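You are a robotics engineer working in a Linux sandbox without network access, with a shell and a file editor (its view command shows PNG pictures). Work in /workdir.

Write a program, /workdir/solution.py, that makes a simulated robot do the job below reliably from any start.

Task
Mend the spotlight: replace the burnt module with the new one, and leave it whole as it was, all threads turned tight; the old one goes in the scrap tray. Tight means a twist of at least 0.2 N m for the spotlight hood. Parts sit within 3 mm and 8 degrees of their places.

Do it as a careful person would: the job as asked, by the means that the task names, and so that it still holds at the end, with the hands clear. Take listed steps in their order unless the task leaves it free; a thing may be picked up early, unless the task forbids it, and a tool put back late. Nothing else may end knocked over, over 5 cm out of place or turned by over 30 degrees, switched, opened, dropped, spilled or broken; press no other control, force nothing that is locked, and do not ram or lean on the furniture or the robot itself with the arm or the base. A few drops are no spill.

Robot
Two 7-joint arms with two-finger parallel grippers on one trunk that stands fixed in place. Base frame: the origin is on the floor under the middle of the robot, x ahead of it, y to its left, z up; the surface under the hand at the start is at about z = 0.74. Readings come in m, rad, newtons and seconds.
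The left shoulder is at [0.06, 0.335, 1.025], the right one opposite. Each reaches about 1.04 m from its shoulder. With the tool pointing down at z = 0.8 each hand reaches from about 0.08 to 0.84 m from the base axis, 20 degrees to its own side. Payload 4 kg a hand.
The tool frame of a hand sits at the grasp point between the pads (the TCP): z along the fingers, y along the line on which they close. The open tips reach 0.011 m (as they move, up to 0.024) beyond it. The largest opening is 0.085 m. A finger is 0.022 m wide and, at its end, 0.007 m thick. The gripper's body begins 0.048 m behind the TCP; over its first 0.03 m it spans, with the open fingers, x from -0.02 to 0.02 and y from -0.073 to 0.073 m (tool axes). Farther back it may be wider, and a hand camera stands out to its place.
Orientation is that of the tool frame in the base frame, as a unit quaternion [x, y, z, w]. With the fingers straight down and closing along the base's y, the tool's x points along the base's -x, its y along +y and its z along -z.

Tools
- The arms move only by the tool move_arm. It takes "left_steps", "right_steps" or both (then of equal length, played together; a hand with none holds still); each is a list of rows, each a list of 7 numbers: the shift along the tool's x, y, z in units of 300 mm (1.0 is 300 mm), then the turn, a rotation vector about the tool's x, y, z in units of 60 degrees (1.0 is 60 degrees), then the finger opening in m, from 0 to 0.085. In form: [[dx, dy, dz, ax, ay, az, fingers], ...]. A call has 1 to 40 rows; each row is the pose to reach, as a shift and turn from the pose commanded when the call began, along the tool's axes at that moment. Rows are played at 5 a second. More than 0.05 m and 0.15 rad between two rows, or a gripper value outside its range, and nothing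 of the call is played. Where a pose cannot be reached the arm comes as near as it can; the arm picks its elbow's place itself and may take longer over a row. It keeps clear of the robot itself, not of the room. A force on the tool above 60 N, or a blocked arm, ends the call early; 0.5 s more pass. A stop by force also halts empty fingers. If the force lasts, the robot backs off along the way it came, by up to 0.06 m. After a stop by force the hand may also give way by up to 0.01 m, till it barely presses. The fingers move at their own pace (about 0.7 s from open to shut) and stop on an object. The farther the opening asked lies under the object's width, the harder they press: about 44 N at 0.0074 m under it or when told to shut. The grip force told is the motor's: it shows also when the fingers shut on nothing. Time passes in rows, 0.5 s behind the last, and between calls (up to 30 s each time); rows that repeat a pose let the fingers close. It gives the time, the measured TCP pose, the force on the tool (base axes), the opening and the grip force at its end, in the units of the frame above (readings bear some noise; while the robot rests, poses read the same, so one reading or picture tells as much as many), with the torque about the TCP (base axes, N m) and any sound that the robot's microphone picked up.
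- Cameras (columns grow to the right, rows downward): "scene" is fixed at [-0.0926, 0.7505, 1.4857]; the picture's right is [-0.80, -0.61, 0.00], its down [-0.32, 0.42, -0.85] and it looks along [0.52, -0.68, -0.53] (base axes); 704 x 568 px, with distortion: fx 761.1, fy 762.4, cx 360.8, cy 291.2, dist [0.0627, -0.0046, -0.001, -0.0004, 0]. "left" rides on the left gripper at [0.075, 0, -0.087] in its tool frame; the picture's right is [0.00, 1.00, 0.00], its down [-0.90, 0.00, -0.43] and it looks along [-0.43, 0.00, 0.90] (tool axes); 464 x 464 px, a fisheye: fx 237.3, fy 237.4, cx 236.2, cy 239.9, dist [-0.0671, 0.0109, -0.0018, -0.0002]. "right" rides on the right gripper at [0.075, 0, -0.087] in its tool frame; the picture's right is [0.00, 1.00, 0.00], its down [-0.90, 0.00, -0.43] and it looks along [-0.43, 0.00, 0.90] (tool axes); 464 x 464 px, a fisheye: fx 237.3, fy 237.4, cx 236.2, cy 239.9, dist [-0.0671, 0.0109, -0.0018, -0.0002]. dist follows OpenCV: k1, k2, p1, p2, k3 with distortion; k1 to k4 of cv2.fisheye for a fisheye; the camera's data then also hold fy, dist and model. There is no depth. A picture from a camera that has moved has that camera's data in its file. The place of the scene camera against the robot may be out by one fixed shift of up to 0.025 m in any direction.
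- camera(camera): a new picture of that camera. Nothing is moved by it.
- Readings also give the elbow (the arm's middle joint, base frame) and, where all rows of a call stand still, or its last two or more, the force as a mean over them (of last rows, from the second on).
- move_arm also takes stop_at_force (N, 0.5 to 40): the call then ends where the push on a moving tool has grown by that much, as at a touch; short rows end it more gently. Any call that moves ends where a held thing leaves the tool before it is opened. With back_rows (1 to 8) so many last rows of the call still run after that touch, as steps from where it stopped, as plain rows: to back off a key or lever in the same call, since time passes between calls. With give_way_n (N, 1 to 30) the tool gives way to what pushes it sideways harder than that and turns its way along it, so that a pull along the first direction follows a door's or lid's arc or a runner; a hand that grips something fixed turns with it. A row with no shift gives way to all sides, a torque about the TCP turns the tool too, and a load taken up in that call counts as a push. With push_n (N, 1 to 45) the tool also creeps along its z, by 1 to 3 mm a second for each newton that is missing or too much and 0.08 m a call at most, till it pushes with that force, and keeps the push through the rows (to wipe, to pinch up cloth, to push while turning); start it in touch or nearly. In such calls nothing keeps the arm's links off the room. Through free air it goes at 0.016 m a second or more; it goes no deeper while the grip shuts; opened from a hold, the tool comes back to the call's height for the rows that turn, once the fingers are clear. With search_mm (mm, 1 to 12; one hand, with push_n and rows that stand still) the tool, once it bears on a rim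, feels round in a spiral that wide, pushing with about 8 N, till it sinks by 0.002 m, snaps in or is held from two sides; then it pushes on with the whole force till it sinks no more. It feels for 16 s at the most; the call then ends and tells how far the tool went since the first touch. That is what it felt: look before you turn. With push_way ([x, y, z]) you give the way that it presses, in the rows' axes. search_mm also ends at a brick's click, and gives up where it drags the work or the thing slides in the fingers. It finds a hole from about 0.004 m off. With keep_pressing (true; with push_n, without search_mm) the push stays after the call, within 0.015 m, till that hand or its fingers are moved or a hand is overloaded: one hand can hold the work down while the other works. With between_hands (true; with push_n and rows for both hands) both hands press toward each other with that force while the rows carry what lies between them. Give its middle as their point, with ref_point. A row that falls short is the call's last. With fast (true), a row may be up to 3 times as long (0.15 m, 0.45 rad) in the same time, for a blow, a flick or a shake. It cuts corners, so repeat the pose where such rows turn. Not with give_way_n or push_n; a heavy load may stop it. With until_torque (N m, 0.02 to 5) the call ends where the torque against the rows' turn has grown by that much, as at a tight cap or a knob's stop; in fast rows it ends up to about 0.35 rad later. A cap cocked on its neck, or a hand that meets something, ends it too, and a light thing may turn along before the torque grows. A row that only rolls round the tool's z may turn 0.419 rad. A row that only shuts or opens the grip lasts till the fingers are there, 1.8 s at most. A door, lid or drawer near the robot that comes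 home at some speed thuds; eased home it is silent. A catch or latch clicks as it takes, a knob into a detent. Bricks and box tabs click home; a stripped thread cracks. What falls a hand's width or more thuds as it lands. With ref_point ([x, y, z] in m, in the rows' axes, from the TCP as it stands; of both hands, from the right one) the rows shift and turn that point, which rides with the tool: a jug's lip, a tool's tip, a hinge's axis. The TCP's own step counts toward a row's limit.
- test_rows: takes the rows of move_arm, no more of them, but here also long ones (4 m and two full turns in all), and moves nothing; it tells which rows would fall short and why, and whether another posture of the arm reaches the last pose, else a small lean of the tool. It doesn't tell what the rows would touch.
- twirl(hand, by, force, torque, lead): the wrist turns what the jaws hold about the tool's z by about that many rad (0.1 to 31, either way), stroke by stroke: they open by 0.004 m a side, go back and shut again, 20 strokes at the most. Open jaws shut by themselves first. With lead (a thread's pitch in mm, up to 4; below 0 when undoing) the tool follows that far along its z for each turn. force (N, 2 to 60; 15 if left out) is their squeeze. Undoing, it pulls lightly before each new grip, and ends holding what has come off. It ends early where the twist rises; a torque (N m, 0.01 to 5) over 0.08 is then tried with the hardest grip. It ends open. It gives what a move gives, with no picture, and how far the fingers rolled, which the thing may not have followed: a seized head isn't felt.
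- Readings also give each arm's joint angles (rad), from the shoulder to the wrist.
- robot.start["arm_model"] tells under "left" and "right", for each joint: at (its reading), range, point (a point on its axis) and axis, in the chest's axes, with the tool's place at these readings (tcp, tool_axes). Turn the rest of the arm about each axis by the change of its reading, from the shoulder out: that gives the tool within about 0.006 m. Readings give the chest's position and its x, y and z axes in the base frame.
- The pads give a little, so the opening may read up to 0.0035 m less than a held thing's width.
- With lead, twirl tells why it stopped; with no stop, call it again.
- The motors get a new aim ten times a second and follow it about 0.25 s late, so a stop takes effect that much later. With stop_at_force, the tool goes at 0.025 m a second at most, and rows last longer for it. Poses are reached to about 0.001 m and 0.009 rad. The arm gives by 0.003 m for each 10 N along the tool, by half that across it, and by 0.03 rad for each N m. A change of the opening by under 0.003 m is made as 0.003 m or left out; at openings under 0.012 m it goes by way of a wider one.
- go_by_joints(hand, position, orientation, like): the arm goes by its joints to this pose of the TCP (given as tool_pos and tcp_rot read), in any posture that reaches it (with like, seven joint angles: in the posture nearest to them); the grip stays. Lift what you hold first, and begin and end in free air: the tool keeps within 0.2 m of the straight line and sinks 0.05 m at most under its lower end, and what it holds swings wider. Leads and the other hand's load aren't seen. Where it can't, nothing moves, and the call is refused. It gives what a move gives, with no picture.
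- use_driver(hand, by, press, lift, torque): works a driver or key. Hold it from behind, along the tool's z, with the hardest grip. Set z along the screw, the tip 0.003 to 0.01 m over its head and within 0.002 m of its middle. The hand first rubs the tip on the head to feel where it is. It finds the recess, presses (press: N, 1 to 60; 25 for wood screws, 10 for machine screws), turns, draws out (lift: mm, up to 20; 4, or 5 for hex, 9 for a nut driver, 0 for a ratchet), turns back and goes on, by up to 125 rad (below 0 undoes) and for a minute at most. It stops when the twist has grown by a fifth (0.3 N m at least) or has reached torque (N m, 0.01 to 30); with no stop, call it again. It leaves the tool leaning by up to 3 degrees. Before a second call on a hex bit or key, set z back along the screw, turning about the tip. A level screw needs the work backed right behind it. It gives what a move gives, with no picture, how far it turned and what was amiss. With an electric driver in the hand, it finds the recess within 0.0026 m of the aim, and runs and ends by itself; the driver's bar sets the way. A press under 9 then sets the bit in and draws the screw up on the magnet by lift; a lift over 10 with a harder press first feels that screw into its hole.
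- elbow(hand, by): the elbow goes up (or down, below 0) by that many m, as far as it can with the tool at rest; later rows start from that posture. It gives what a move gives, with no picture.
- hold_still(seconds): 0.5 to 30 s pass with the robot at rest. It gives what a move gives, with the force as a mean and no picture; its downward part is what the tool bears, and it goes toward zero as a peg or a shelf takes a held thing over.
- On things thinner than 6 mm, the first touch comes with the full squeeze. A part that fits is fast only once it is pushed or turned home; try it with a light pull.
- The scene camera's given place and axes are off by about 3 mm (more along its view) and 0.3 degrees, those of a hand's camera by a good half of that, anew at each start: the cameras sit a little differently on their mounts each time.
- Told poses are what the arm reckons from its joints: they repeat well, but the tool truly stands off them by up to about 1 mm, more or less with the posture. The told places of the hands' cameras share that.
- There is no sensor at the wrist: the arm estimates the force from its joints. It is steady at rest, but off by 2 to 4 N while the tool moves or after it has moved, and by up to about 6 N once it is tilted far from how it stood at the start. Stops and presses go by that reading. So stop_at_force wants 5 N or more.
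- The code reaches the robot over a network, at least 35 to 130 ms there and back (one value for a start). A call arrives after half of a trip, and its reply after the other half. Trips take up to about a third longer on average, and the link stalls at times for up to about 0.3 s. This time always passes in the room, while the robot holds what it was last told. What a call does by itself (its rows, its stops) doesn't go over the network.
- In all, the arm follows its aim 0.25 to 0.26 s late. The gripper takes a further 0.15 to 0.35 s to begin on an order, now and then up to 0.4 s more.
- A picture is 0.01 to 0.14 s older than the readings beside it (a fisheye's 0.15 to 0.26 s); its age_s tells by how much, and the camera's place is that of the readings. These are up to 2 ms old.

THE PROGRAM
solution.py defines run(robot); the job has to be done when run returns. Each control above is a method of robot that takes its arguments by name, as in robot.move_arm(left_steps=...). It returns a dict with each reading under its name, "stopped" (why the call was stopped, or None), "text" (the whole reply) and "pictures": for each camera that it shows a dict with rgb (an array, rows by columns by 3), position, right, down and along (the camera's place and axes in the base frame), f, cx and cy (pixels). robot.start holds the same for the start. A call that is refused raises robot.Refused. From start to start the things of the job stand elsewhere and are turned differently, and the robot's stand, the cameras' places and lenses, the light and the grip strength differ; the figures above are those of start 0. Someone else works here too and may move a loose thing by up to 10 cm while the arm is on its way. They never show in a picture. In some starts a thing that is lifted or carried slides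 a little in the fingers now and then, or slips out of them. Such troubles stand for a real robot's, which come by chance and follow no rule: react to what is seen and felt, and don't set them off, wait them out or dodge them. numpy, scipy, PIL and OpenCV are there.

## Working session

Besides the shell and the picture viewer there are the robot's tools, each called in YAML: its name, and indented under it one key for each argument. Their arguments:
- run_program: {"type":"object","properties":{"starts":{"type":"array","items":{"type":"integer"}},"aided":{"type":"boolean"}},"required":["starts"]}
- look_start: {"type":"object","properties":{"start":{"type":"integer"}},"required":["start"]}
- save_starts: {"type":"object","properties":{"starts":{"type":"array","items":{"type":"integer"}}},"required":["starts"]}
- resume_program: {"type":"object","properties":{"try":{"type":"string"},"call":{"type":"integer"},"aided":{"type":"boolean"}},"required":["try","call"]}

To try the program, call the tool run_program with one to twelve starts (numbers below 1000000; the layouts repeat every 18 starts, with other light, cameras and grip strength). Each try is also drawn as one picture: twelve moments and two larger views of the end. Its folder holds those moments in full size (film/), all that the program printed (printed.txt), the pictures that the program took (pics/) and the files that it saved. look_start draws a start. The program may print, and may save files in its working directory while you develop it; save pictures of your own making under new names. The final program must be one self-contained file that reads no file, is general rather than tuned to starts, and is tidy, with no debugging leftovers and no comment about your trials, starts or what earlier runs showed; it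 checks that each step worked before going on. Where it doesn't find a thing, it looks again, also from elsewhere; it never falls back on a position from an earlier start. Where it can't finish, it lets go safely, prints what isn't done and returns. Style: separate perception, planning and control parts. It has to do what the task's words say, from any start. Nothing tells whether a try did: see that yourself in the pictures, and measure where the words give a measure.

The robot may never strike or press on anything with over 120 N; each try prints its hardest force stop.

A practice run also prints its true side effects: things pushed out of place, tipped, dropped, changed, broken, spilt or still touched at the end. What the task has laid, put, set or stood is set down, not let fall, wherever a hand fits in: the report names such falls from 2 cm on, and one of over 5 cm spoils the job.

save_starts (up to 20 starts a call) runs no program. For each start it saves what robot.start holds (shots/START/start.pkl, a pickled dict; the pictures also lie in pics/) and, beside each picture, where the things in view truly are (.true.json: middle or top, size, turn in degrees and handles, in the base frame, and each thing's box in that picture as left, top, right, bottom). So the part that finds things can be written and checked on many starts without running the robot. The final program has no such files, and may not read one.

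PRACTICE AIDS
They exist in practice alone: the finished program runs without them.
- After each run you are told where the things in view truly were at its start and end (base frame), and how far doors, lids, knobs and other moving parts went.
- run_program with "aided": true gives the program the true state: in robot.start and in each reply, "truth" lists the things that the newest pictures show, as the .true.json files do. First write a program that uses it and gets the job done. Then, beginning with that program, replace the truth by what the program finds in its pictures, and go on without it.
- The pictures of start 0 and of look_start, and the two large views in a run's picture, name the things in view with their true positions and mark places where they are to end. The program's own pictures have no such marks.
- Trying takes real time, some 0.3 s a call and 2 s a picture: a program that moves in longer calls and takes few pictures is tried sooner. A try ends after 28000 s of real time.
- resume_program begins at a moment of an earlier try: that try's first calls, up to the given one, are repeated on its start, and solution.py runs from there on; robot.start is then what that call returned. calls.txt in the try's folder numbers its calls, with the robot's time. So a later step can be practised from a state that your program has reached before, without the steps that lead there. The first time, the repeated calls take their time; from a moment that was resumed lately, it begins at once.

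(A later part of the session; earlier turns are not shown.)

View /workdir/dev/a.png

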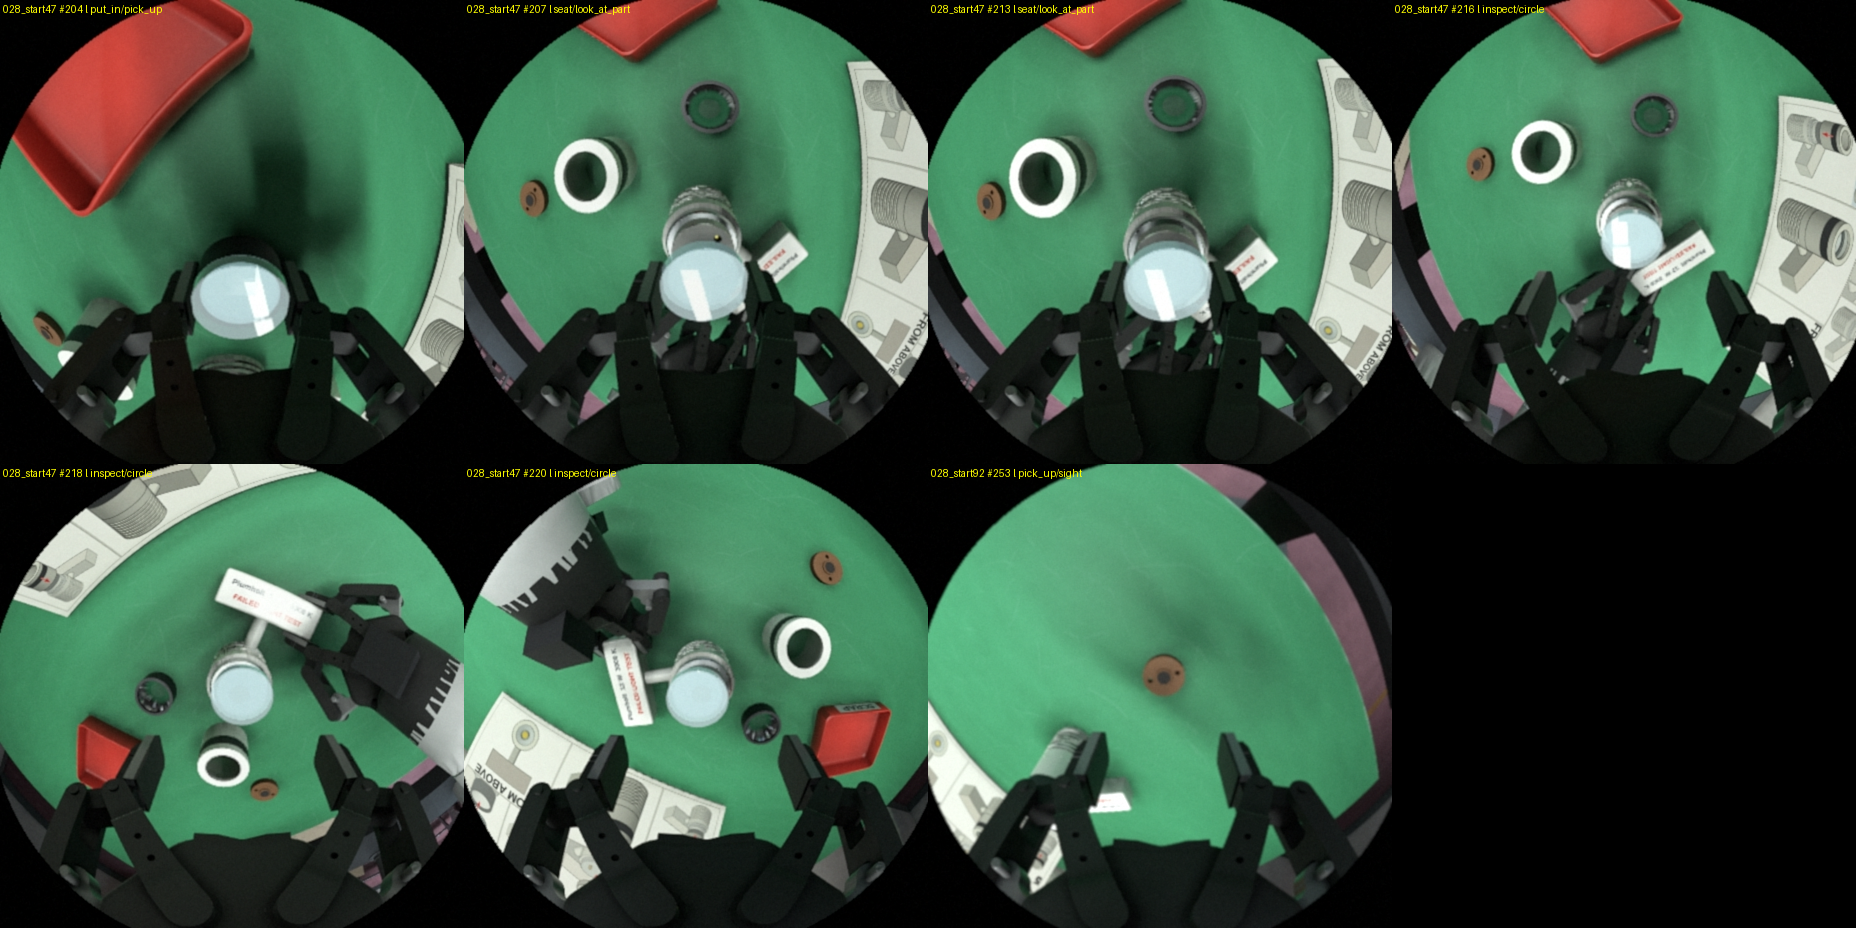

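```bash
cd /workdir && cat dev/src/e_job.py
```

```text
# ======================================================================================================
# The job
# ======================================================================================================

ATTEMPTS = 12
LOOKOUTS = (0.54, 0.18, rad(18)), (0.36, 0.17, 0.0), (0.50, 0.42, rad(12))    # x, y to the arm's own side, lean
NUDGES = [(0, 0, 0), (0, 0, 0), (1, 0, 0), (-1, 0, 0), (0, 1, 0), (0, -1, 0), (0, 0, 3), (0, 0, -3), (0, 0, 0)]  # mm, degrees
TIGHT = 0.45       # N m: well over the twist that is asked for, as the arm only estimates it
STROKES = 14


class Job:
    def __init__(self, robot):
        self.link = Link(robot)
        self.arms = self.link.arms
        self.bench = None
        self.worker = self.holder = None
        self.first_heading = self.working_heading = None
        self.slid = np.zeros(3)    # how far the lamp has been slid from its place
        self.holding = self.opened = self.tight = self.scrapped = False

    @property
    def mended(self):
        return self.opened and self.tight and self.bench.stack == [BODY, NEW, OPTICS, HOOD]

    @property
    def turned(self):
        return self.first_heading is not None and abs(wrap(self.bench.lamp.heading - self.first_heading)) > rad(8)

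    @property
    def displaced(self):
        return np.linalg.norm(self.slid) > 0.015

    def left_to_do(self):
        replaced = self.bench is not None and NEW in self.bench.stack
        steps = [("replace the module", replaced), ("close the lamp and tighten its hood", self.mended),
                 ("put the lamp back as it stood", not (self.turned or self.displaced)),
                 ("put the burnt module in the tray", self.scrapped)]
        return [step for step, done in steps if not done]

    def attempt(self):
        """Take stock, and do what is left of the job."""
        if not self.opened:
            self.find_things()
        elif not self.scrapped:
            self.inspect(held=False)
            self.find_loose_parts()
        if not self.mended:
            self.make_ready()
            self.mend()
            self.release_lamp()
        if self.turned:
            self.turn_lamp(self.first_heading)
        if not self.scrapped:
            self.scrap()
        if self.displaced:
            self.slide_lamp(-self.slid)

    # Looking ------------------------------------------------------------------------------------------

    def survey(self):
        """Yield the views of the table so far, each time from one more pair of places."""
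        views = []
        for x, y, lean in LOOKOUTS:
            waiting = list(self.arms.values())
            for arm in 2 * waiting:
                if arm in waiting:
                    with suppress(Trouble):
                        arm.take_posture(Pose(np.array([x, y * arm.side.sign, 1.03]), 0.0, lean))
                        waiting.remove(arm)
            views += [arm.look() for arm in self.arms.values()]
            yield views

    def find_things(self):
        for views in self.survey():
            lamp, tray, module = find_lamp(views), find_tray(views, *WORKSPACE), find_loose(views, NEW, *WORKSPACE)
            if lamp and tray and module is not None:
                break
        if not (lamp and tray):
            raise Trouble("the lamp and the tray were not both found")
        self.bench = Bench(lamp, tray, [BODY, OLD, OPTICS, HOOD], {}, self.link.failed)
        if module is None:
            self.find_loose_parts()
        else:
            self.bench.places[NEW] = module
            self.bench.bare, self.bench.border = map_table(views, self.bench.posts())
        side, self.working_heading = self.bench.choose_roles()
        self.worker, self.holder = self.arms[side], self.arms[OTHER[side]]

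    def find_loose_parts(self):
        """Look at all that stands on the table besides the lamp and the tray, and stand up what has fallen over."""
        bench = self.bench
        known = [bench.places.pop(part) for part in bench.loose]
        self.withdraw()
        *_, views = self.survey()
        bench.tray = find_tray(views, *WORKSPACE) or bench.tray
        beside_lamp = list(bench.lamp.axis + circle(0.045, 0.0, bench.lamp.heading + rad([60, 120, 180, 240, 300])))
        found, visited = [], []
        while bench.missing:
            places = [place for place in find_strays(views, bench.posts()) + known + beside_lamp
                      if bench.has_room(place, 0.0) and all(apart(place, other) > 0.02 for other in visited)]
            if not places:
                break
            visited.append(places[0])
            stacked = [OPTICS] * (REFLECTOR in bench.missing and LENS in bench.missing)
            fallen = self.examine(places[0], bench.missing + stacked)
            if fallen and bench.has_room(fallen.centre, -0.005):
                found.append(fallen)
                bench.places[fallen.part] = bench.ground(fallen.centre)
        bench.bare, bench.border = map_table(views, bench.posts())
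        for fallen in found:
            self.stand_up(fallen)
        self.withdraw()
        if set(bench.missing) - {OLD}:
            raise Trouble("not found: " + ", ".join(part.name for part in bench.missing))

    def examine(self, place, parts, half=0.021):
        """Which of the parts lies near a place and how, or None."""
        options = [(15 * apart(point, place) + abs(side.stretch(Pose(point, 0.0)) - 0.45) - arm.calibrated, arm, point)
                   for side, arm in self.arms.items() for point in side.vantage_points(place)]
        if not options:
            return None
        cost, arm, point = min(options, key=lambda option: option[0])
        self.arms[OTHER[arm.side]].withdraw()
        may_lean = arm.calibrated or not self.bench.has_room(place, 0.035)
        return identify(self.circle(arm, point), parts, self.bench.ground(place), half, may_lean)

    def circle(self, arm, place):
        """Views of a place from three sides."""
        poses = [arm.side.pose(at(place, TRAVEL), roll) for roll in rad([50, 170, 290])]
        if abs(poses[-1].yaw - arm.aim.yaw) < abs(poses[0].yaw - arm.aim.yaw):
            poses.reverse()
        views = []
        for pose in poses:
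            arm.travel(pose, opening=0.085, roughly=True)
            views.append(arm.look())
        return views

    def calibrate_camera(self, views):
        foot = find_in_lamp(views, HOOD, self.bench.lamp.axis, 0.012, least=0.4)
        if foot is None:
            return
        offset, misfit = calibrate(views, foot)
        if misfit < 0.001:
            self.worker.camera_offset, self.worker.calibrated = offset, True
            for view in views:
                view.correct(offset)

    def inspect(self, held=True):
        """See which part is on top of the lamp, and return whether it is seated.  Unless the lamp has been held
        since the last look, its place is taken anew."""
        bench = self.bench
        for attempt in range(4):
            views = self.circle(self.worker, bench.lamp.axis)
            if not self.worker.calibrated:
                self.calibrate_camera(views)
            found = find_top(views, bench.lamp.axis)
            heading = found and find_heading(views, found[1])
            if self.worker.calibrated and heading is not None:
                break
            foot = find_in_lamp(views[-1:], bench.stack[-1], bench.lamp.axis, 0.13)
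            if not found and foot is not None:
                bench.lamp = replace(bench.lamp, axis=at(foot, TABLE))
                if not self.opened:
                    raise Trouble("the lamp has been moved")
        else:
            raise Trouble("the lamp could not be made out")
        top, foot = found
        seated = -0.006 < foot[2] - top.seat < top.play
        anew = not held or seated and top in (BODY, HOOD)
        bench.lamp = Lamp(at(foot, TABLE) if anew else bench.lamp.axis, heading)
        bench.note_top(top, foot)
        self.track(views)
        return seated and apart(foot, bench.lamp.axis) < 0.003

    def track(self, views):
        """Take note of the loose parts, and of the shut lamp, if the views show them in a new place."""
        bench = self.bench
        if HOOD in bench.stack and not self.holding and find_in_lamp(views, HOOD, bench.lamp.axis, 0.012) is None:
            foot = find_in_lamp(views, HOOD, bench.lamp.axis, 0.12, least=0.8)
            if foot is not None:
                bench.lamp = replace(bench.lamp, axis=at(foot, TABLE))
        for part in bench.loose:
            if find_loose(views, part, bench.places[part], 0.012) is None:
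                foot = find_loose(views, part, bench.places[part], 0.12, least=0.75)
                if bench.admits(foot):
                    bench.places[part] = bench.ground(foot)

    def sight(self, arm, part):
        """Look at a loose part and note its place.  Return the view and how far the part was from its old place."""
        view, before = arm.look(), self.bench.places[part]
        foot = find_loose([view], part, before, 0.015)
        if foot is None:
            arm.travel(arm.aim.level(max(TRAVEL, arm.aim.position[2])))
            view = arm.look()
            foot = find_loose([view], part, before, 0.14)
            if not self.bench.admits(foot):
                raise Trouble(f"the {part.name} is not where it was")
        self.bench.places[part] = fit_rims([view], part, self.bench.ground(foot))
        self.track([view])
        return view, apart(self.bench.places[part], before)

    # Handling -----------------------------------------------------------------------------------------

    def straddle(self, arm, part, pose):
        """Come down with the open fingers on either side of a part."""
        arm.travel(pose.level(max(pose.position[2] + 0.045, self.bench.safe_height)), opening=part.opening)
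        if arm.feel(pose.position[2] - arm.aim.position[2], force=10):
            raise arm.failure(pose, f"the fingers met something on their way to the {part.name}")

    def grip(self, arm, part):
        arm.set_fingers(part.squeeze)
        if not arm.holds(2 * part.radius):
            raise Trouble(f"the fingers did not close on the {part.name}")

    def pick_up(self, arm, part, for_lamp=False):
        """Take a loose part, looking on the way whether it is still there.  For the lamp it is taken upright."""
        bench, holes = self.bench, None
        for attempt in range(8):
            foot = bench.places[part]
            cost, pose = (bench.best_grasp(arm.side, part, foot, arm.aim, upright=for_lamp) if holes is None
                          else bench.keyed_grasp(arm.side, holes, arm.aim))
            if cost > 10 or for_lamp and not bench.leads_to_lamp(arm.side, part, foot):
                raise Trouble(f"the {part.name} lies where the {arm.side.name} hand cannot take it")
            hover = pose.level(max(foot[2] + part.height + 0.05, bench.safe_height))
            if attempt and arm.is_at(hover, tolerance=0.012):
                self.straddle(arm, part, pose)
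                if self.sight(arm, part)[1] < 0.004 and arm.is_at(pose):
                    break
            else:
                arm.travel(hover, opening=part.opening)
                view, moved = self.sight(arm, part)
                keyed = for_lamp and part is NEW and moved < 0.012
                holes = find_holes(view, bench.places[part]) if keyed else None
        else:
            raise arm.failure(pose, f"the {part.name} did not stay in its place")
        self.grip(arm, part)
        arm.note_part(part, fit_rims([arm.look()], part, bench.places.pop(part), 0.005))

    def carry(self, arm, goal, floor=TABLE):
        way = self.bench.route(arm.side, arm.part, arm.aim, goal, floor)
        arm.go(way[0], step=0.01)
        arm.go(*way[1:], pause=False)

    def set_down(self, arm, opening=None):
        """Lower the held part till it stands, and let go of it.  Return whether nothing was in the way."""
        part, ground = arm.part, self.bench.ground(arm.foot)
        for attempt in range(2):
            arm.feel(ground[2] - 0.006 - arm.foot[2])
            arm.look_at_part()
            if arm.foot[2] < ground[2] + 0.004:
                self.bench.places[part] = at(arm.foot, ground[2])
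                arm.release(opening or part.opening, self.bench.ceiling + 0.05)
                return True
        return False

    def park(self, arm, future=None):
        """Put the held part on the table, where it can be taken again."""
        bench, taker = self.bench, self.worker.side
        if arm.part is OLD:
            future, taker = future or bench.moving(Lamp(bench.lamp.axis, self.first_heading)), bench.tray_side
        self.track([arm.look()])
        for attempt in range(4):
            self.carry(arm, bench.parking(arm.side, arm.part, arm.aim, future or bench, taker))
            self.track([arm.look()])
            if bench.has_room(arm.foot, 0.055) and self.set_down(arm):
                return
            bench.rule_out(arm.foot)
        raise Trouble(f"something was in the way wherever the {arm.part.name} was to go")

    def shift(self, part, future):
        """Move a loose part to a better place, with the hand that reaches it best."""
        def cost(arm):
            return (self.bench.best_grasp(arm.side, part, self.bench.places[part], arm.aim)[0]
                    + 0.3 * (arm is self.holder))

        arm = min(self.arms.values(), key=cost)
        self.arms[OTHER[arm.side]].withdraw()
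        self.pick_up(arm, part)
        self.park(arm, future)
        if arm is self.holder:
            arm.withdraw()

    def stand_up(self, fallen):
        """Tip a fallen part till it stands upright.  The burnt module only has to lie flat or in the tray."""
        bench, part = self.bench, fallen.part
        for attempt in range(6):
            bench.places[part] = bench.ground(fallen.centre)
            if fallen.tilt == 0 or part is OLD and (fallen.tilt == np.pi or bench.tray.contains(fallen.centre)):
                return
            expected = self.tip(fallen)
            fallen = self.examine(expected.centre, [part], 0.048)
            if fallen is None:
                raise Trouble(f"the {part.name} has rolled away")
            if 0 < fallen.tilt < np.pi and fallen.axis @ expected.axis < 0:
                fallen = replace(fallen, axis=-fallen.axis)
        raise Trouble(f"the {part.name} does not stand up")

    def tip(self, fallen):
        """Take a fallen part and put it on free table, tipped towards upright.  Return how it was let go of."""
        bench, part = self.bench, fallen.part
        side, pose, lean = bench.tipping_grasp(fallen)
        arm = self.arms[side]
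        self.arms[OTHER[side]].withdraw()
        self.straddle(arm, part, pose)
        self.grip(arm, part)
        arm.note_part(part, fallen.centre)
        bench.places.pop(part, None)
        goal = bench.tipping_place(side, lean)
        self.carry(arm, replace(goal, lean=pose.lean), floor=TRAY_RIM)
        self.carry(arm, goal, floor=TRAY_RIM)
        for attempt in range(3):
            if arm.position[2] > TABLE + 0.05 or not attempt:
                arm.feel(TABLE + 0.01 - arm.aim.position[2])
        expected = Fallen(part, arm.foot, goal.frame @ pose.frame.T @ fallen.axis)
        arm.release(part.opening, TRAVEL)
        arm.go(replace(arm.aim, lean=0.0))
        return expected

    def withdraw(self):
        for arm in self.arms.values():
            arm.withdraw()

    # The lamp as a whole ------------------------------------------------------------------------------

    def make_ready(self):
        """Clear the way, bring the lamp within reach, turn its box towards the holding hand and hold it."""
        bench, side = self.bench, self.worker.side
        future = bench.at_work(side, self.working_heading)
        for part in bench.loose:
            if future.is_in_the_way(part) or part is not OLD and not future.is_handy(side, part, bench.places[part]):
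                self.shift(part, future)
        self.holder.withdraw()
        if not self.opened and side.pull(bench.lamp.axis).any():
            self.slide_lamp(side.pull(bench.lamp.axis))
        seated = self.inspect(held=False)
        if self.first_heading is None:
            self.first_heading = bench.lamp.heading
        if seated and HOOD in bench.stack and abs(wrap(self.working_heading - bench.lamp.heading)) > rad(4):
            self.turn_lamp(self.working_heading)
        self.hold_lamp()

    def clear_way(self, lamp):
        """Move the loose parts away that the lamp would meet on its way to a place and a heading."""
        future = self.bench.moving(lamp)
        for part in self.bench.loose:
            if future.is_in_the_way(part):
                self.shift(part, future)
        self.holder.withdraw()

    def lean_over_lamp(self):
        """Look at the shut lamp with the hand leaning out to it, and note its place.  Return the grasp of its hood."""
        arm, bench, moved = self.worker, self.bench, np.inf
        for attempt in range(4):
            pose = arm.side.grasp(HOOD, at(bench.lamp.axis, HOOD.seat), lean=SLIDING_LEAN)
            if moved < 0.012:
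                return pose
            arm.travel(pose.level(TRAVEL + 0.03), opening=HOOD.opening)
            views = [arm.look()]
            foot = find_in_lamp(views, HOOD, bench.lamp.axis, 0.13)
            if foot is None:
                break
            foot = fit_rims(views, HOOD, foot, 0.006, 0.008)
            moved, bench.lamp = apart(foot, bench.lamp.axis), replace(bench.lamp, axis=at(foot, TABLE))
        raise Trouble("the lamp is not where it was")

    def slide_lamp(self, shift):
        """Slide the shut lamp on the table by its hood."""
        arm, bench = self.worker, self.bench
        self.clear_way(replace(bench.lamp, axis=bench.lamp.axis + shift))
        pose = self.lean_over_lamp()
        goal = bench.lamp.axis + shift
        self.straddle(arm, HOOD, pose)
        self.grip(arm, HOOD)
        arm.move(pose.shifted(shift), step=0.005, stop_at_force=25)
        moved = at(arm.position - pose.position, 0.0)
        self.slid, bench.lamp = self.slid + moved, replace(bench.lamp, axis=bench.lamp.axis + moved)
        arm.release(HOOD.opening, TRAVEL)
        self.lean_over_lamp()
        if apart(bench.lamp.axis, goal) > 0.01:
            raise Trouble("the lamp did not slide all the way")

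    def turn_lamp(self, heading):
        """Turn the shut lamp on the table by its hood."""
        arm, bench = self.worker, self.bench
        turn = wrap(heading - bench.lamp.heading)
        self.clear_way(replace(bench.lamp, heading=bench.lamp.heading + turn))
        pose = arm.side.grasp(HOOD, at(bench.lamp.axis, HOOD.seat), np.mean(ROLLS)).turned(-turn / 2)
        self.straddle(arm, HOOD, pose)
        self.grip(arm, HOOD)
        arm.go(pose.turned(turn), turn=0.1)
        arm.release(HOOD.opening, TRAVEL)
        self.inspect(held=False)
        if abs(wrap(heading - bench.lamp.heading)) > rad(6):
            self.tight = self.tight and turn < 0
            raise Trouble("the lamp did not turn with its hood")

    def hold_lamp(self):
        arm, lamp = self.holder, self.bench.lamp
        self.worker.travel(self.worker.side.pose(at(lamp.axis, TRAVEL), np.mean(STROKE)))
        pose = arm.side.hold(lamp)
        arm.travel(pose.backed(0.07), opening=HOLD_OPENING)
        foot = find_in_lamp([self.worker.look()], self.bench.stack[-1], lamp.axis, 0.004)
        if foot is None:
            raise Trouble("the lamp has been moved")
        self.holding = True
        if arm.move(pose, step=0.005, stop_at_force=12):
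            raise Trouble("the fingers met something on their way to the lamp's box")
        arm.set_fingers(0.0)
        if not arm.holds(BOX_WIDTH):
            raise Trouble("the fingers did not close on the lamp's box")
        self.bench.taken = arm.side.spheres(pose, BOX_WIDTH)

    def release_lamp(self):
        arm = self.holder
        self.holding, self.bench.taken = False, None
        arm.go(arm.aim.backed(0.07), opening=HOLD_OPENING, step=0.02)
        arm.withdraw()

    # Opening and closing ------------------------------------------------------------------------------

    def mend(self):
        """Take parts out down to the bare pins and put parts in up to the hood.  One that sits badly is redone."""
        bench = self.bench
        for step in range(16):
            seated = self.inspect(held=step > 0)
            top = bench.stack[-1]
            if set(bench.missing) - {OLD}:
                raise Trouble("no longer in the lamp: " + ", ".join(part.name for part in bench.missing))
            if OLD in bench.stack or not seated or top is HOOD and not self.tight:
                self.take_out(top)
            elif top is not HOOD:
                self.put_in(bench.next_part)
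            else:
                return
        raise Trouble("the parts did not stay in their seats")

    def stroke_ends(self):
        """The yaws at which a stroke that loosens the hood begins and ends."""
        return sorted(self.worker.side.pose(self.bench.lamp.axis, roll).yaw for roll in STROKE)

    def take_out(self, part):
        arm, bench = self.worker, self.bench
        foot = bench.places[part]
        cost, pose = bench.best_grasp(arm.side, part, foot, arm.aim, upright=True)
        if cost > 10:
            raise Trouble(f"the {part.name} is out of reach")
        self.straddle(arm, part, replace(pose, yaw=self.stroke_ends()[0]) if part is HOOD else pose)
        self.grip(arm, part)
        if part is HOOD:
            self.unscrew(foot[2] - HOOD.seat)
        arm.note_part(part, arm.position - part.grip * UP)
        del bench.places[bench.stack.pop()]
        self.park(arm)

    def unscrew(self, risen):
        """Turn the gripped hood till it follows a light pull."""
        arm = self.worker
        self.opened, self.tight = True, False
        first, last = self.stroke_ends()
        rise = PITCH * (last - first) / (2 * np.pi)
        for stroke in range(STROKES):
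            arm.go(Pose(arm.aim.position + rise * UP, last))
            risen += rise
            if risen > THREAD_LENGTH - rise / 2:
                turned = arm.aim
                if not arm.feel(0.006, force=8):
                    return
                arm.move(turned)
            arm.go(replace(arm.aim, yaw=first), opening=0.068)
            self.grip(arm, HOOD)
        raise Trouble("the hood does not come off")

    def put_in(self, part):
        arm, bench = self.worker, self.bench
        beneath = bench.stack[-1]
        target = at(bench.lamp.axis + bench.places[beneath], 0.0) / 2 + (beneath.top + 0.006) * UP
        self.pick_up(arm, part, for_lamp=True)
        if part is NEW:
            yaw = bench.seating_yaw(arm.side, arm.aim.yaw + bench.lamp.pins - find_holes(arm.look(), arm.foot))
        elif part is HOOD:
            yaw = self.stroke_ends()[1]
        else:
            yaw = bench.best_grasp(arm.side, part, at(target, part.seat), arm.aim, upright=True)[1].yaw
        self.carry(arm, Pose(at(target, part.seat + part.grip), yaw))
        self.seat(target, part.seat + THREAD_LENGTH * (part is HOOD))
        bench.stack.append(part)
        if part is HOOD:
            self.screw_on()
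        arm.release(part.opening, TRAVEL)

    def seat(self, target, rest):
        """Line the held part up at a target and lower it to the height at which it rests.  Where it stops short,
        try again a little to the side."""
        arm, part = self.worker, self.worker.part
        view = arm.look_at_part()
        for x, y, turn in NUDGES:
            yaw = arm.aim.yaw
            if part is NEW:
                yaw += wrap(self.bench.lamp.pins - find_holes(view, arm.foot), np.pi) + rad(turn)
            arm.settle(target + np.array([x, y, 0]) / 1000, yaw)
            arm.feel(rest - 0.005 - arm.foot[2], force=10 if part is NEW else 7)
            arm.look_at_part()
            if arm.foot[2] < rest + (0.003 if part is HOOD else part.play):
                return
            gap = arm.foot[2] - rest
            arm.go(arm.aim.shifted((target[2] - arm.foot[2]) * UP), step=0.01)
            view = arm.look_at_part()
        if gap > 0.004:
            raise Trouble(f"the {part.name} does not go into its seat")
        arm.feel(rest - 0.005 - arm.foot[2])

    def screw_on(self):
        """Turn the held hood down its thread, and tighten it."""
        arm = self.worker
        arm.part = None
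        last, first = self.stroke_ends()
        start = Pose(at(self.bench.lamp.axis, HOOD.seat + HOOD.grip + THREAD_LENGTH / 2), first)
        for stroke in range(STROKES):
            sink = PITCH * (arm.aim.yaw - last) / (2 * np.pi)
            stopped = arm.move(Pose(arm.aim.position - sink * UP, last), turn=0.1, until_torque=0.4)
            arm.go(start, opening=0.068)
            slack = arm.twist
            self.grip(arm, HOOD)
            if stopped and self.tighten(slack):
                self.tight = True
                return
        raise Trouble("the hood's thread does not take")

    def tighten(self, slack):
        """Turn on in small steps.  Return whether the twist rose far enough over its slack reading."""
        arm, twists = self.worker, [0.0]
        for step in range(30):
            arm.move(arm.aim.turned(-0.015))
            twists.append(arm.twist - slack)
            if np.mean(twists[-2:]) > TIGHT:
                return True
        return False

    # Tidying up ---------------------------------------------------------------------------------------

    def scrap(self):
        bench = self.bench
        arm = self.arms[bench.tray_side]
        if OLD not in bench.loose:
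            raise Trouble(f"the {OLD.name} was not found")
        if not bench.tray.contains(bench.places[OLD]):
            if bench.best_grasp(arm.side, OLD, bench.places[OLD], arm.aim)[0] > 10:
                self.shift(OLD, bench)
            self.arms[OTHER[arm.side]].withdraw()
            self.pick_up(arm, OLD)
            self.carry_to_tray(arm)
            if not self.set_down(arm, opening=0.054):
                raise Trouble("something is in the way in the tray")
            self.sight(arm, OLD)
        self.scrapped = bench.tray.contains(bench.places[OLD])
        if not self.scrapped:
            raise Trouble(f"the {OLD.name} is not in the tray")

    def carry_to_tray(self, arm):
        bench = self.bench
        for attempt in range(4):
            centre = bench.ground(bench.tray.centre)
            pose = bench.best_grasp(arm.side, OLD, centre, arm.aim)[1]
            if pose is None:
                raise Trouble("the tray is out of reach")
            self.carry(arm, pose, floor=TRAY_RIM)
            tray = find_tray([arm.look()], centre, 0.12)
            if tray is None:
                raise Trouble("the tray is not where it was")
            bench.tray = tray
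            if apart(tray.centre, centre) < 0.012:
                return
        raise Trouble("the tray did not stay in its place")

    def let_go(self):
        """Set down what is held and take both hands clear, the one on the lamp's box last."""
        for arm in sorted(self.arms.values(), key=lambda arm: arm is self.holder):
            with suppress(Trouble):
                if arm.part:
                    self.park(arm)
            with suppress(Trouble):
                if arm.part:
                    arm.feel(TABLE - arm.foot[2])
            with suppress(Trouble):
                if arm is self.holder and self.holding:
                    self.release_lamp()
                elif arm.aim.position[2] < TRAVEL:
                    arm.release(min(0.085, max(arm.opening, arm.width + 0.015)), TRAVEL)
                arm.withdraw()


def run(robot):
    job = Job(robot)
    for attempt in range(ATTEMPTS):
        try:
            job.attempt()
        except Trouble as trouble:
            print(f"Interrupted: {trouble}.")
        job.let_go()
        if not job.left_to_do():
            print("The spotlight is mended, and the burnt module is in the scrap tray.")
            return
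    print("Not done: " + "; ".join(job.left_to_do()) + ".")
```

```bash
cd /workdir && cat dev/src/a_common.py dev/src/d_control.py; cat dev/build.sh dev/sub.py
```

```text
"""Replace the burnt module of a spotlight.

One hand holds the lamp by its driver box.  The other unscrews the hood, lifts out the optics (lens and
reflector) and the burnt module, sets the new module on its pins and closes the lamp again.  The burnt
module goes in the scrap tray.  Everything is found with the two hand cameras.  The lamp is inspected after
each step, and the next step follows from what is seen.
"""
import time
from contextlib import suppress
from dataclasses import dataclass, replace
from itertools import product

import cv2
import numpy as np
from scipy import ndimage
from scipy.spatial.transform import Rotation

# ======================================================================================================
# Geometry (metres, radians, base frame)
# ======================================================================================================

rad = np.radians
UP = np.array([0.0, 0.0, 1.0])
TABLE = 0.74


@dataclass(frozen=True)
class Part:
    """A round part of the lamp and the way in which it is taken."""
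    name: str
    radius: float
    height: float
    seat: float             # height of its foot when it sits in the lamp
    grip: float = 0.0228    # height of the TCP over its foot when it is held
    opening: float = 0.062  # finger opening to go round it
    squeeze: float = 0.033  # finger opening asked to hold it
    play: float = 0.0035    # if it is seen higher than this over its seat, it is not home

    @property
    def top(self):
        return self.seat + self.height


BODY = Part("lamp body", 0.029, 0.075, TABLE)
OLD = Part("burnt module", 0.021, 0.014, 0.808)
NEW = Part("new module", 0.021, 0.014, 0.808)
OPTICS = Part("lens and reflector", 0.0235, 0.031, 0.819, 0.0235, 0.068, 0.038, 0.0015)
REFLECTOR = replace(OPTICS, name="reflector", height=0.022)
LENS = replace(OPTICS, name="lens", height=0.013, seat=0.837, grip=0.0255)
HOOD = Part("hood", 0.029, 0.055, 0.800, 0.040, 0.085, 0.0, 0.0015)

PITCH, THREAD_LENGTH = 0.002, 0.006
PIN_OFFSET = 0.0139
BOX_OFFSET, BOX_LENGTH, BOX_WIDTH, BOX_TOP = 0.078, 0.100, 0.036, 0.773
TRAY_SIZE, TRAY_RIM, TRAY_FLOOR = (0.13, 0.11), 0.772, 0.744


class Trouble(Exception):
    """A step did not work."""


def unit(angle):
    return np.array([np.cos(angle), np.sin(angle), 0.0])


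def bearing(vector):
    return float(np.arctan2(vector[1], vector[0]))


def wrap(angle, period=2 * np.pi):
    return (angle + period / 2) % period - period / 2


def at(point, z):
    return np.array([point[0], point[1], z])


def apart(a, b):
    """Distance of two points as seen from above."""
    return float(np.hypot(a[0] - b[0], a[1] - b[1]))


@dataclass(frozen=True)
class Pose:
    """A pose of the TCP.  The fingers point down and lean towards `yaw`; the camera is on the other side."""
    position: np.ndarray
    yaw: float
    lean: float = 0.0

    @property
    def frame(self):
        return Rotation.from_euler("ZY", [self.yaw, np.pi - self.lean]).as_matrix()

    def level(self, z):
        return replace(self, position=at(self.position, z))

    def shifted(self, shift):
        return replace(self, position=self.position + shift)

    def backed(self, distance):
        return self.shifted(-distance * self.frame[:, 2])

    def turned(self, angle):
        return replace(self, yaw=self.yaw + angle)

    def towards(self, other, share):
        return Pose(self.position + share * (other.position - self.position),
                    self.yaw + share * (other.yaw - self.yaw), self.lean + share * (other.lean - self.lean))


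@dataclass(frozen=True)
class Lamp:
    """The lamp's axis, and the direction in which its driver box lies."""
    axis: np.ndarray
    heading: float

    @property
    def box(self):
        return at(self.axis + BOX_OFFSET * unit(self.heading), BOX_TOP)

    @property
    def pins(self):
        """Direction of the line through the two pins that carry the module."""
        return self.heading + np.pi / 2


@dataclass(frozen=True)
class Fallen:
    """A part as it has come to rest: its middle, and the direction from its foot to its top."""
    part: Part
    centre: np.ndarray
    axis: np.ndarray

    @property
    def tilt(self):
        return float(np.arccos(np.clip(self.axis[2], -1, 1)))

    @property
    def depth(self):
        """How far it reaches below its middle."""
        return self.part.radius * np.sin(self.tilt) + self.part.height / 2 * abs(self.axis[2])


@dataclass(frozen=True)
class Tray:
    centre: np.ndarray
    angle: float

    def contains(self, point):
        along = [(point - self.centre) @ unit(self.angle + turn) for turn in (0, np.pi / 2)]
        return bool(np.all(np.abs(along) < np.array(TRAY_SIZE) / 2))


# ======================================================================================================
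# Control
# ======================================================================================================

PICTURE_AGE = 0.3    # seconds by which a picture may be older than the readings


class Link:
    """The robot, its newest readings and its two arms."""

    def __init__(self, robot):
        self.robot = robot
        self.readings = robot.start
        self.failed = []    # pairs of a side and a pose that it did not get to
        self.arms = {side: Arm(self, side) for side in (LEFT, RIGHT)}

    def call(self, control, **arguments):
        try:
            reply = getattr(self.robot, control)(**arguments)
        except self.robot.Refused as refusal:
            raise Trouble(f"{control} was refused: {refusal}") from refusal
        if "left_tool_pos" in reply:
            self.readings = reply
        return reply


class Arm:
    """One arm.  It keeps track of the commanded pose, from which the rows of a move are counted."""

    def __init__(self, link, side):
        self.link = link
        self.side = side
        self.opening = 0.085
        self.camera_offset = np.zeros(3)    # from the camera's told place to its true one, in tool axes
        self.calibrated = False
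        self.part = None                    # what the fingers hold
        self.part_offset = None             # its foot in tool axes
        self.aim = side.pose(self.position)
        self.adopt_measured_pose()

    def reading(self, name):
        return np.array(self.link.readings[f"{self.side.name}_{name}"])

    position = property(lambda self: self.reading("tool_pos"))
    frame = property(lambda self: Rotation.from_quat(self.reading("tcp_rot")).as_matrix())
    width = property(lambda self: float(self.reading("gripper_width")))
    twist = property(lambda self: float(self.reading("wrist_torque")[2]))
    foot = property(lambda self: self.position + self.frame @ self.part_offset)

    def note_part(self, part, foot):
        self.part, self.part_offset = part, self.frame.T @ (foot - self.position)

    def look(self):
        time.sleep(PICTURE_AGE)
        picture = self.link.call("camera", camera=self.side.name)["pictures"][self.side.name]
        return View(picture, self.frame, self.camera_offset)

    def look_at_part(self):
        """See how far the held part has slid.  Return the view."""
        view = self.look()
        self.note_part(self.part, find_slide(view, self.part, self.foot))
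        return view

    def adopt_measured_pose(self):
        yaw = self.aim.yaw + wrap(bearing(self.frame[:, 1]) - np.pi / 2 - self.aim.yaw)
        lean = float(np.arctan2(self.frame[:, 2] @ unit(yaw), -self.frame[2, 2]))
        self.aim = Pose(self.position, yaw, self.aim.lean if abs(lean - self.aim.lean) < 0.06 else lean)
        self.aim_frame = self.frame

    def is_at(self, pose, tolerance=0.004):
        askew = Rotation.from_matrix(self.frame @ pose.frame.T).magnitude()
        return np.linalg.norm(self.position - pose.position) < tolerance and askew < 0.06

    def holds(self, width):
        return abs(self.width - width) < 0.004

    def play(self, way, **options):
        """Play poses as the rows of one call.  Return why it was stopped, or None."""
        rows = [[*map(float, self.aim_frame.T @ (pose.position - self.aim.position) / 0.3),
                 *map(float, Rotation.from_matrix(self.aim_frame.T @ pose.frame).as_rotvec() / (np.pi / 3)),
                 float(self.opening)] for pose in way]
        stopped = self.link.call("move_arm", **{f"{self.side.name}_steps": rows}, **options)["stopped"]
        if not stopped:
            self.aim, self.aim_frame = way[-1], way[-1].frame
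        elif "on the row's line" in stopped:
            line = way[-1].position - self.aim.position
            share = (self.position - self.aim.position) @ line / max(line @ line, 1e-12)
            self.aim = self.aim.towards(way[-1], np.clip(share, 0, 1))
        else:
            for arm in self.link.arms.values():
                arm.adopt_measured_pose()
        if self.part and ("left the tool" in (stopped or "") or self.width < 2 * self.part.radius - 0.005):
            self.note_slip()
        return stopped

    def note_slip(self):
        """Feel what is left in the fingers: the lens may stay there when the reflector falls."""
        part, foot, self.part = self.part, self.foot, None
        self.set_fingers(part.squeeze)
        if self.holds(2 * part.radius):
            left = LENS if part is OPTICS else part
            self.note_part(left, foot + (left.seat - part.seat) * UP)
        raise Trouble(f"the {part.name} slipped in the fingers")

    def move(self, *poses, opening=None, step=0.04, turn=None, pause=True, **options):
        """Set the fingers, then go through the poses on straight lines, with a pause at each or at the last only.
        Return why it was stopped, or None."""
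        last = self.aim
        way = [last] * (opening not in (None, self.opening) or not np.allclose(self.aim_frame, last.frame, atol=0.01))
        if opening is not None:
            self.opening = opening
        for pose in poses:
            distance = np.linalg.norm(pose.position - last.position)
            only_rolls = distance < 1e-6 and pose.lean == last.lean == 0 and np.allclose(self.aim_frame[2, :2], 0)
            angle = np.hypot(pose.yaw - last.yaw, pose.lean - last.lean)
            count = max(1, int(np.ceil(max(distance / step, angle / (turn or (0.4 if only_rolls else 0.135))))))
            way += [last.towards(pose, (k + 1) / count) for k in range(count)] + [pose] * (pause or pose is poses[-1])
            last = pose
        while way:
            count = min(40, next((k for k, pose in enumerate(way) if abs(pose.yaw - self.aim.yaw) > 2.9), len(way)))
            stopped = self.play(way[:count], **options)
            if stopped:
                return stopped
            way = way[count:]
        return None

    def go(self, *poses, roughly=False, **options):
        """Move through free air and make sure that the hand arrived, if only roughly."""
        for attempt in range(2):
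            stopped = self.move(*poses, **options)
            if stopped:
                raise self.failure(poses[-1], f"the {self.side.name} arm was {stopped}")
            if self.is_at(poses[-1]):
                return
            self.adopt_measured_pose()
            if roughly and np.linalg.norm(self.position - poses[-1].position) < 0.02:
                return
            poses = poses[-1:]
        raise self.failure(poses[-1], f"the {self.side.name} hand did not get to {np.round(poses[-1].position, 3)}")

    def failure(self, pose, message):
        """Note a pose that is better not tried again."""
        self.link.failed.append((self.side, pose))
        return Trouble(message)

    def travel(self, goal, **options):
        """Rise, go across and come down on the goal."""
        height = TRAVEL if apart(self.aim.position, goal.position) > 0.03 else goal.position[2]
        start = self.aim.level(max(height, self.aim.position[2]))
        over = goal.level(max(height, goal.position[2]))
        way = [start] if start.position[2] > self.aim.position[2] + 0.002 else []
        spare = over.yaw - start.yaw
        spare -= np.clip(spare, *(np.array([-1, 1]) * (0.3 + 3.3 * apart(start.position, over.position))))
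        if spare and start.lean == 0:
            way += [(way or [self.aim])[0].turned(spare)]
        way += [over] + ([goal] if over.position[2] > goal.position[2] else [])
        self.go(*way, **options)

    def settle(self, foot, yaw):
        """Bring the foot of the held part to a place, and take out what the joints' friction leaves over."""
        pose = Pose(foot, yaw)
        self.go(pose.shifted(-pose.frame @ self.part_offset), step=0.01)
        for attempt in range(3):
            if apart(foot, self.foot) > 0.0004:
                self.move(self.aim.shifted(at(foot - self.foot, 0.0)))

    def feel(self, distance, force=7):
        """Go slowly up or (below 0) down by a distance.  Return whether something stopped the hand."""
        return self.move(self.aim.shifted(distance * UP), step=0.003, stop_at_force=force) is not None

    def set_fingers(self, opening):
        self.opening = opening
        self.play([self.aim] * 2)

    def release(self, opening, height):
        """Open the fingers and rise to a height."""
        self.part = None
        self.go(self.aim.level(max(height, self.aim.position[2])), opening=opening, step=0.02)

    def take_posture(self, pose):
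        """Go to a pose with the elbow up and the wrist in the middle of its range."""
        self.link.call("go_by_joints", hand=self.side.name, position=[float(x) for x in pose.position],
                       orientation=[float(x) for x in Rotation.from_matrix(pose.frame).as_quat()],
                       like=self.side.posture(pose))
        self.aim, self.aim_frame = pose, pose.frame
        if not self.is_at(pose):
            self.adopt_measured_pose()
            raise Trouble(f"the {self.side.name} arm did not get into its posture")

    def withdraw(self):
        """Go out of the other arm's way and put the arm's joints in order."""
        if not self.is_at(self.side.rest):
            self.travel(self.side.rest, opening=0.085)
            self.take_posture(self.side.rest)

#!/bin/bash
cd /workdir/dev/src; cat a_common.py b_perception.py c_planning.py d_control.py e_job.py "$@" > ../../solution.py; python3 -m py_compile ../../solution.py && wc -l ../../solution.py
def sub(f,a,b):
    s=open('/workdir/dev/src/'+f).read(); assert s.count(a)==1,(f,a,s.count(a)); open('/workdir/dev/src/'+f,'w').write(s.replace(a,b))
```

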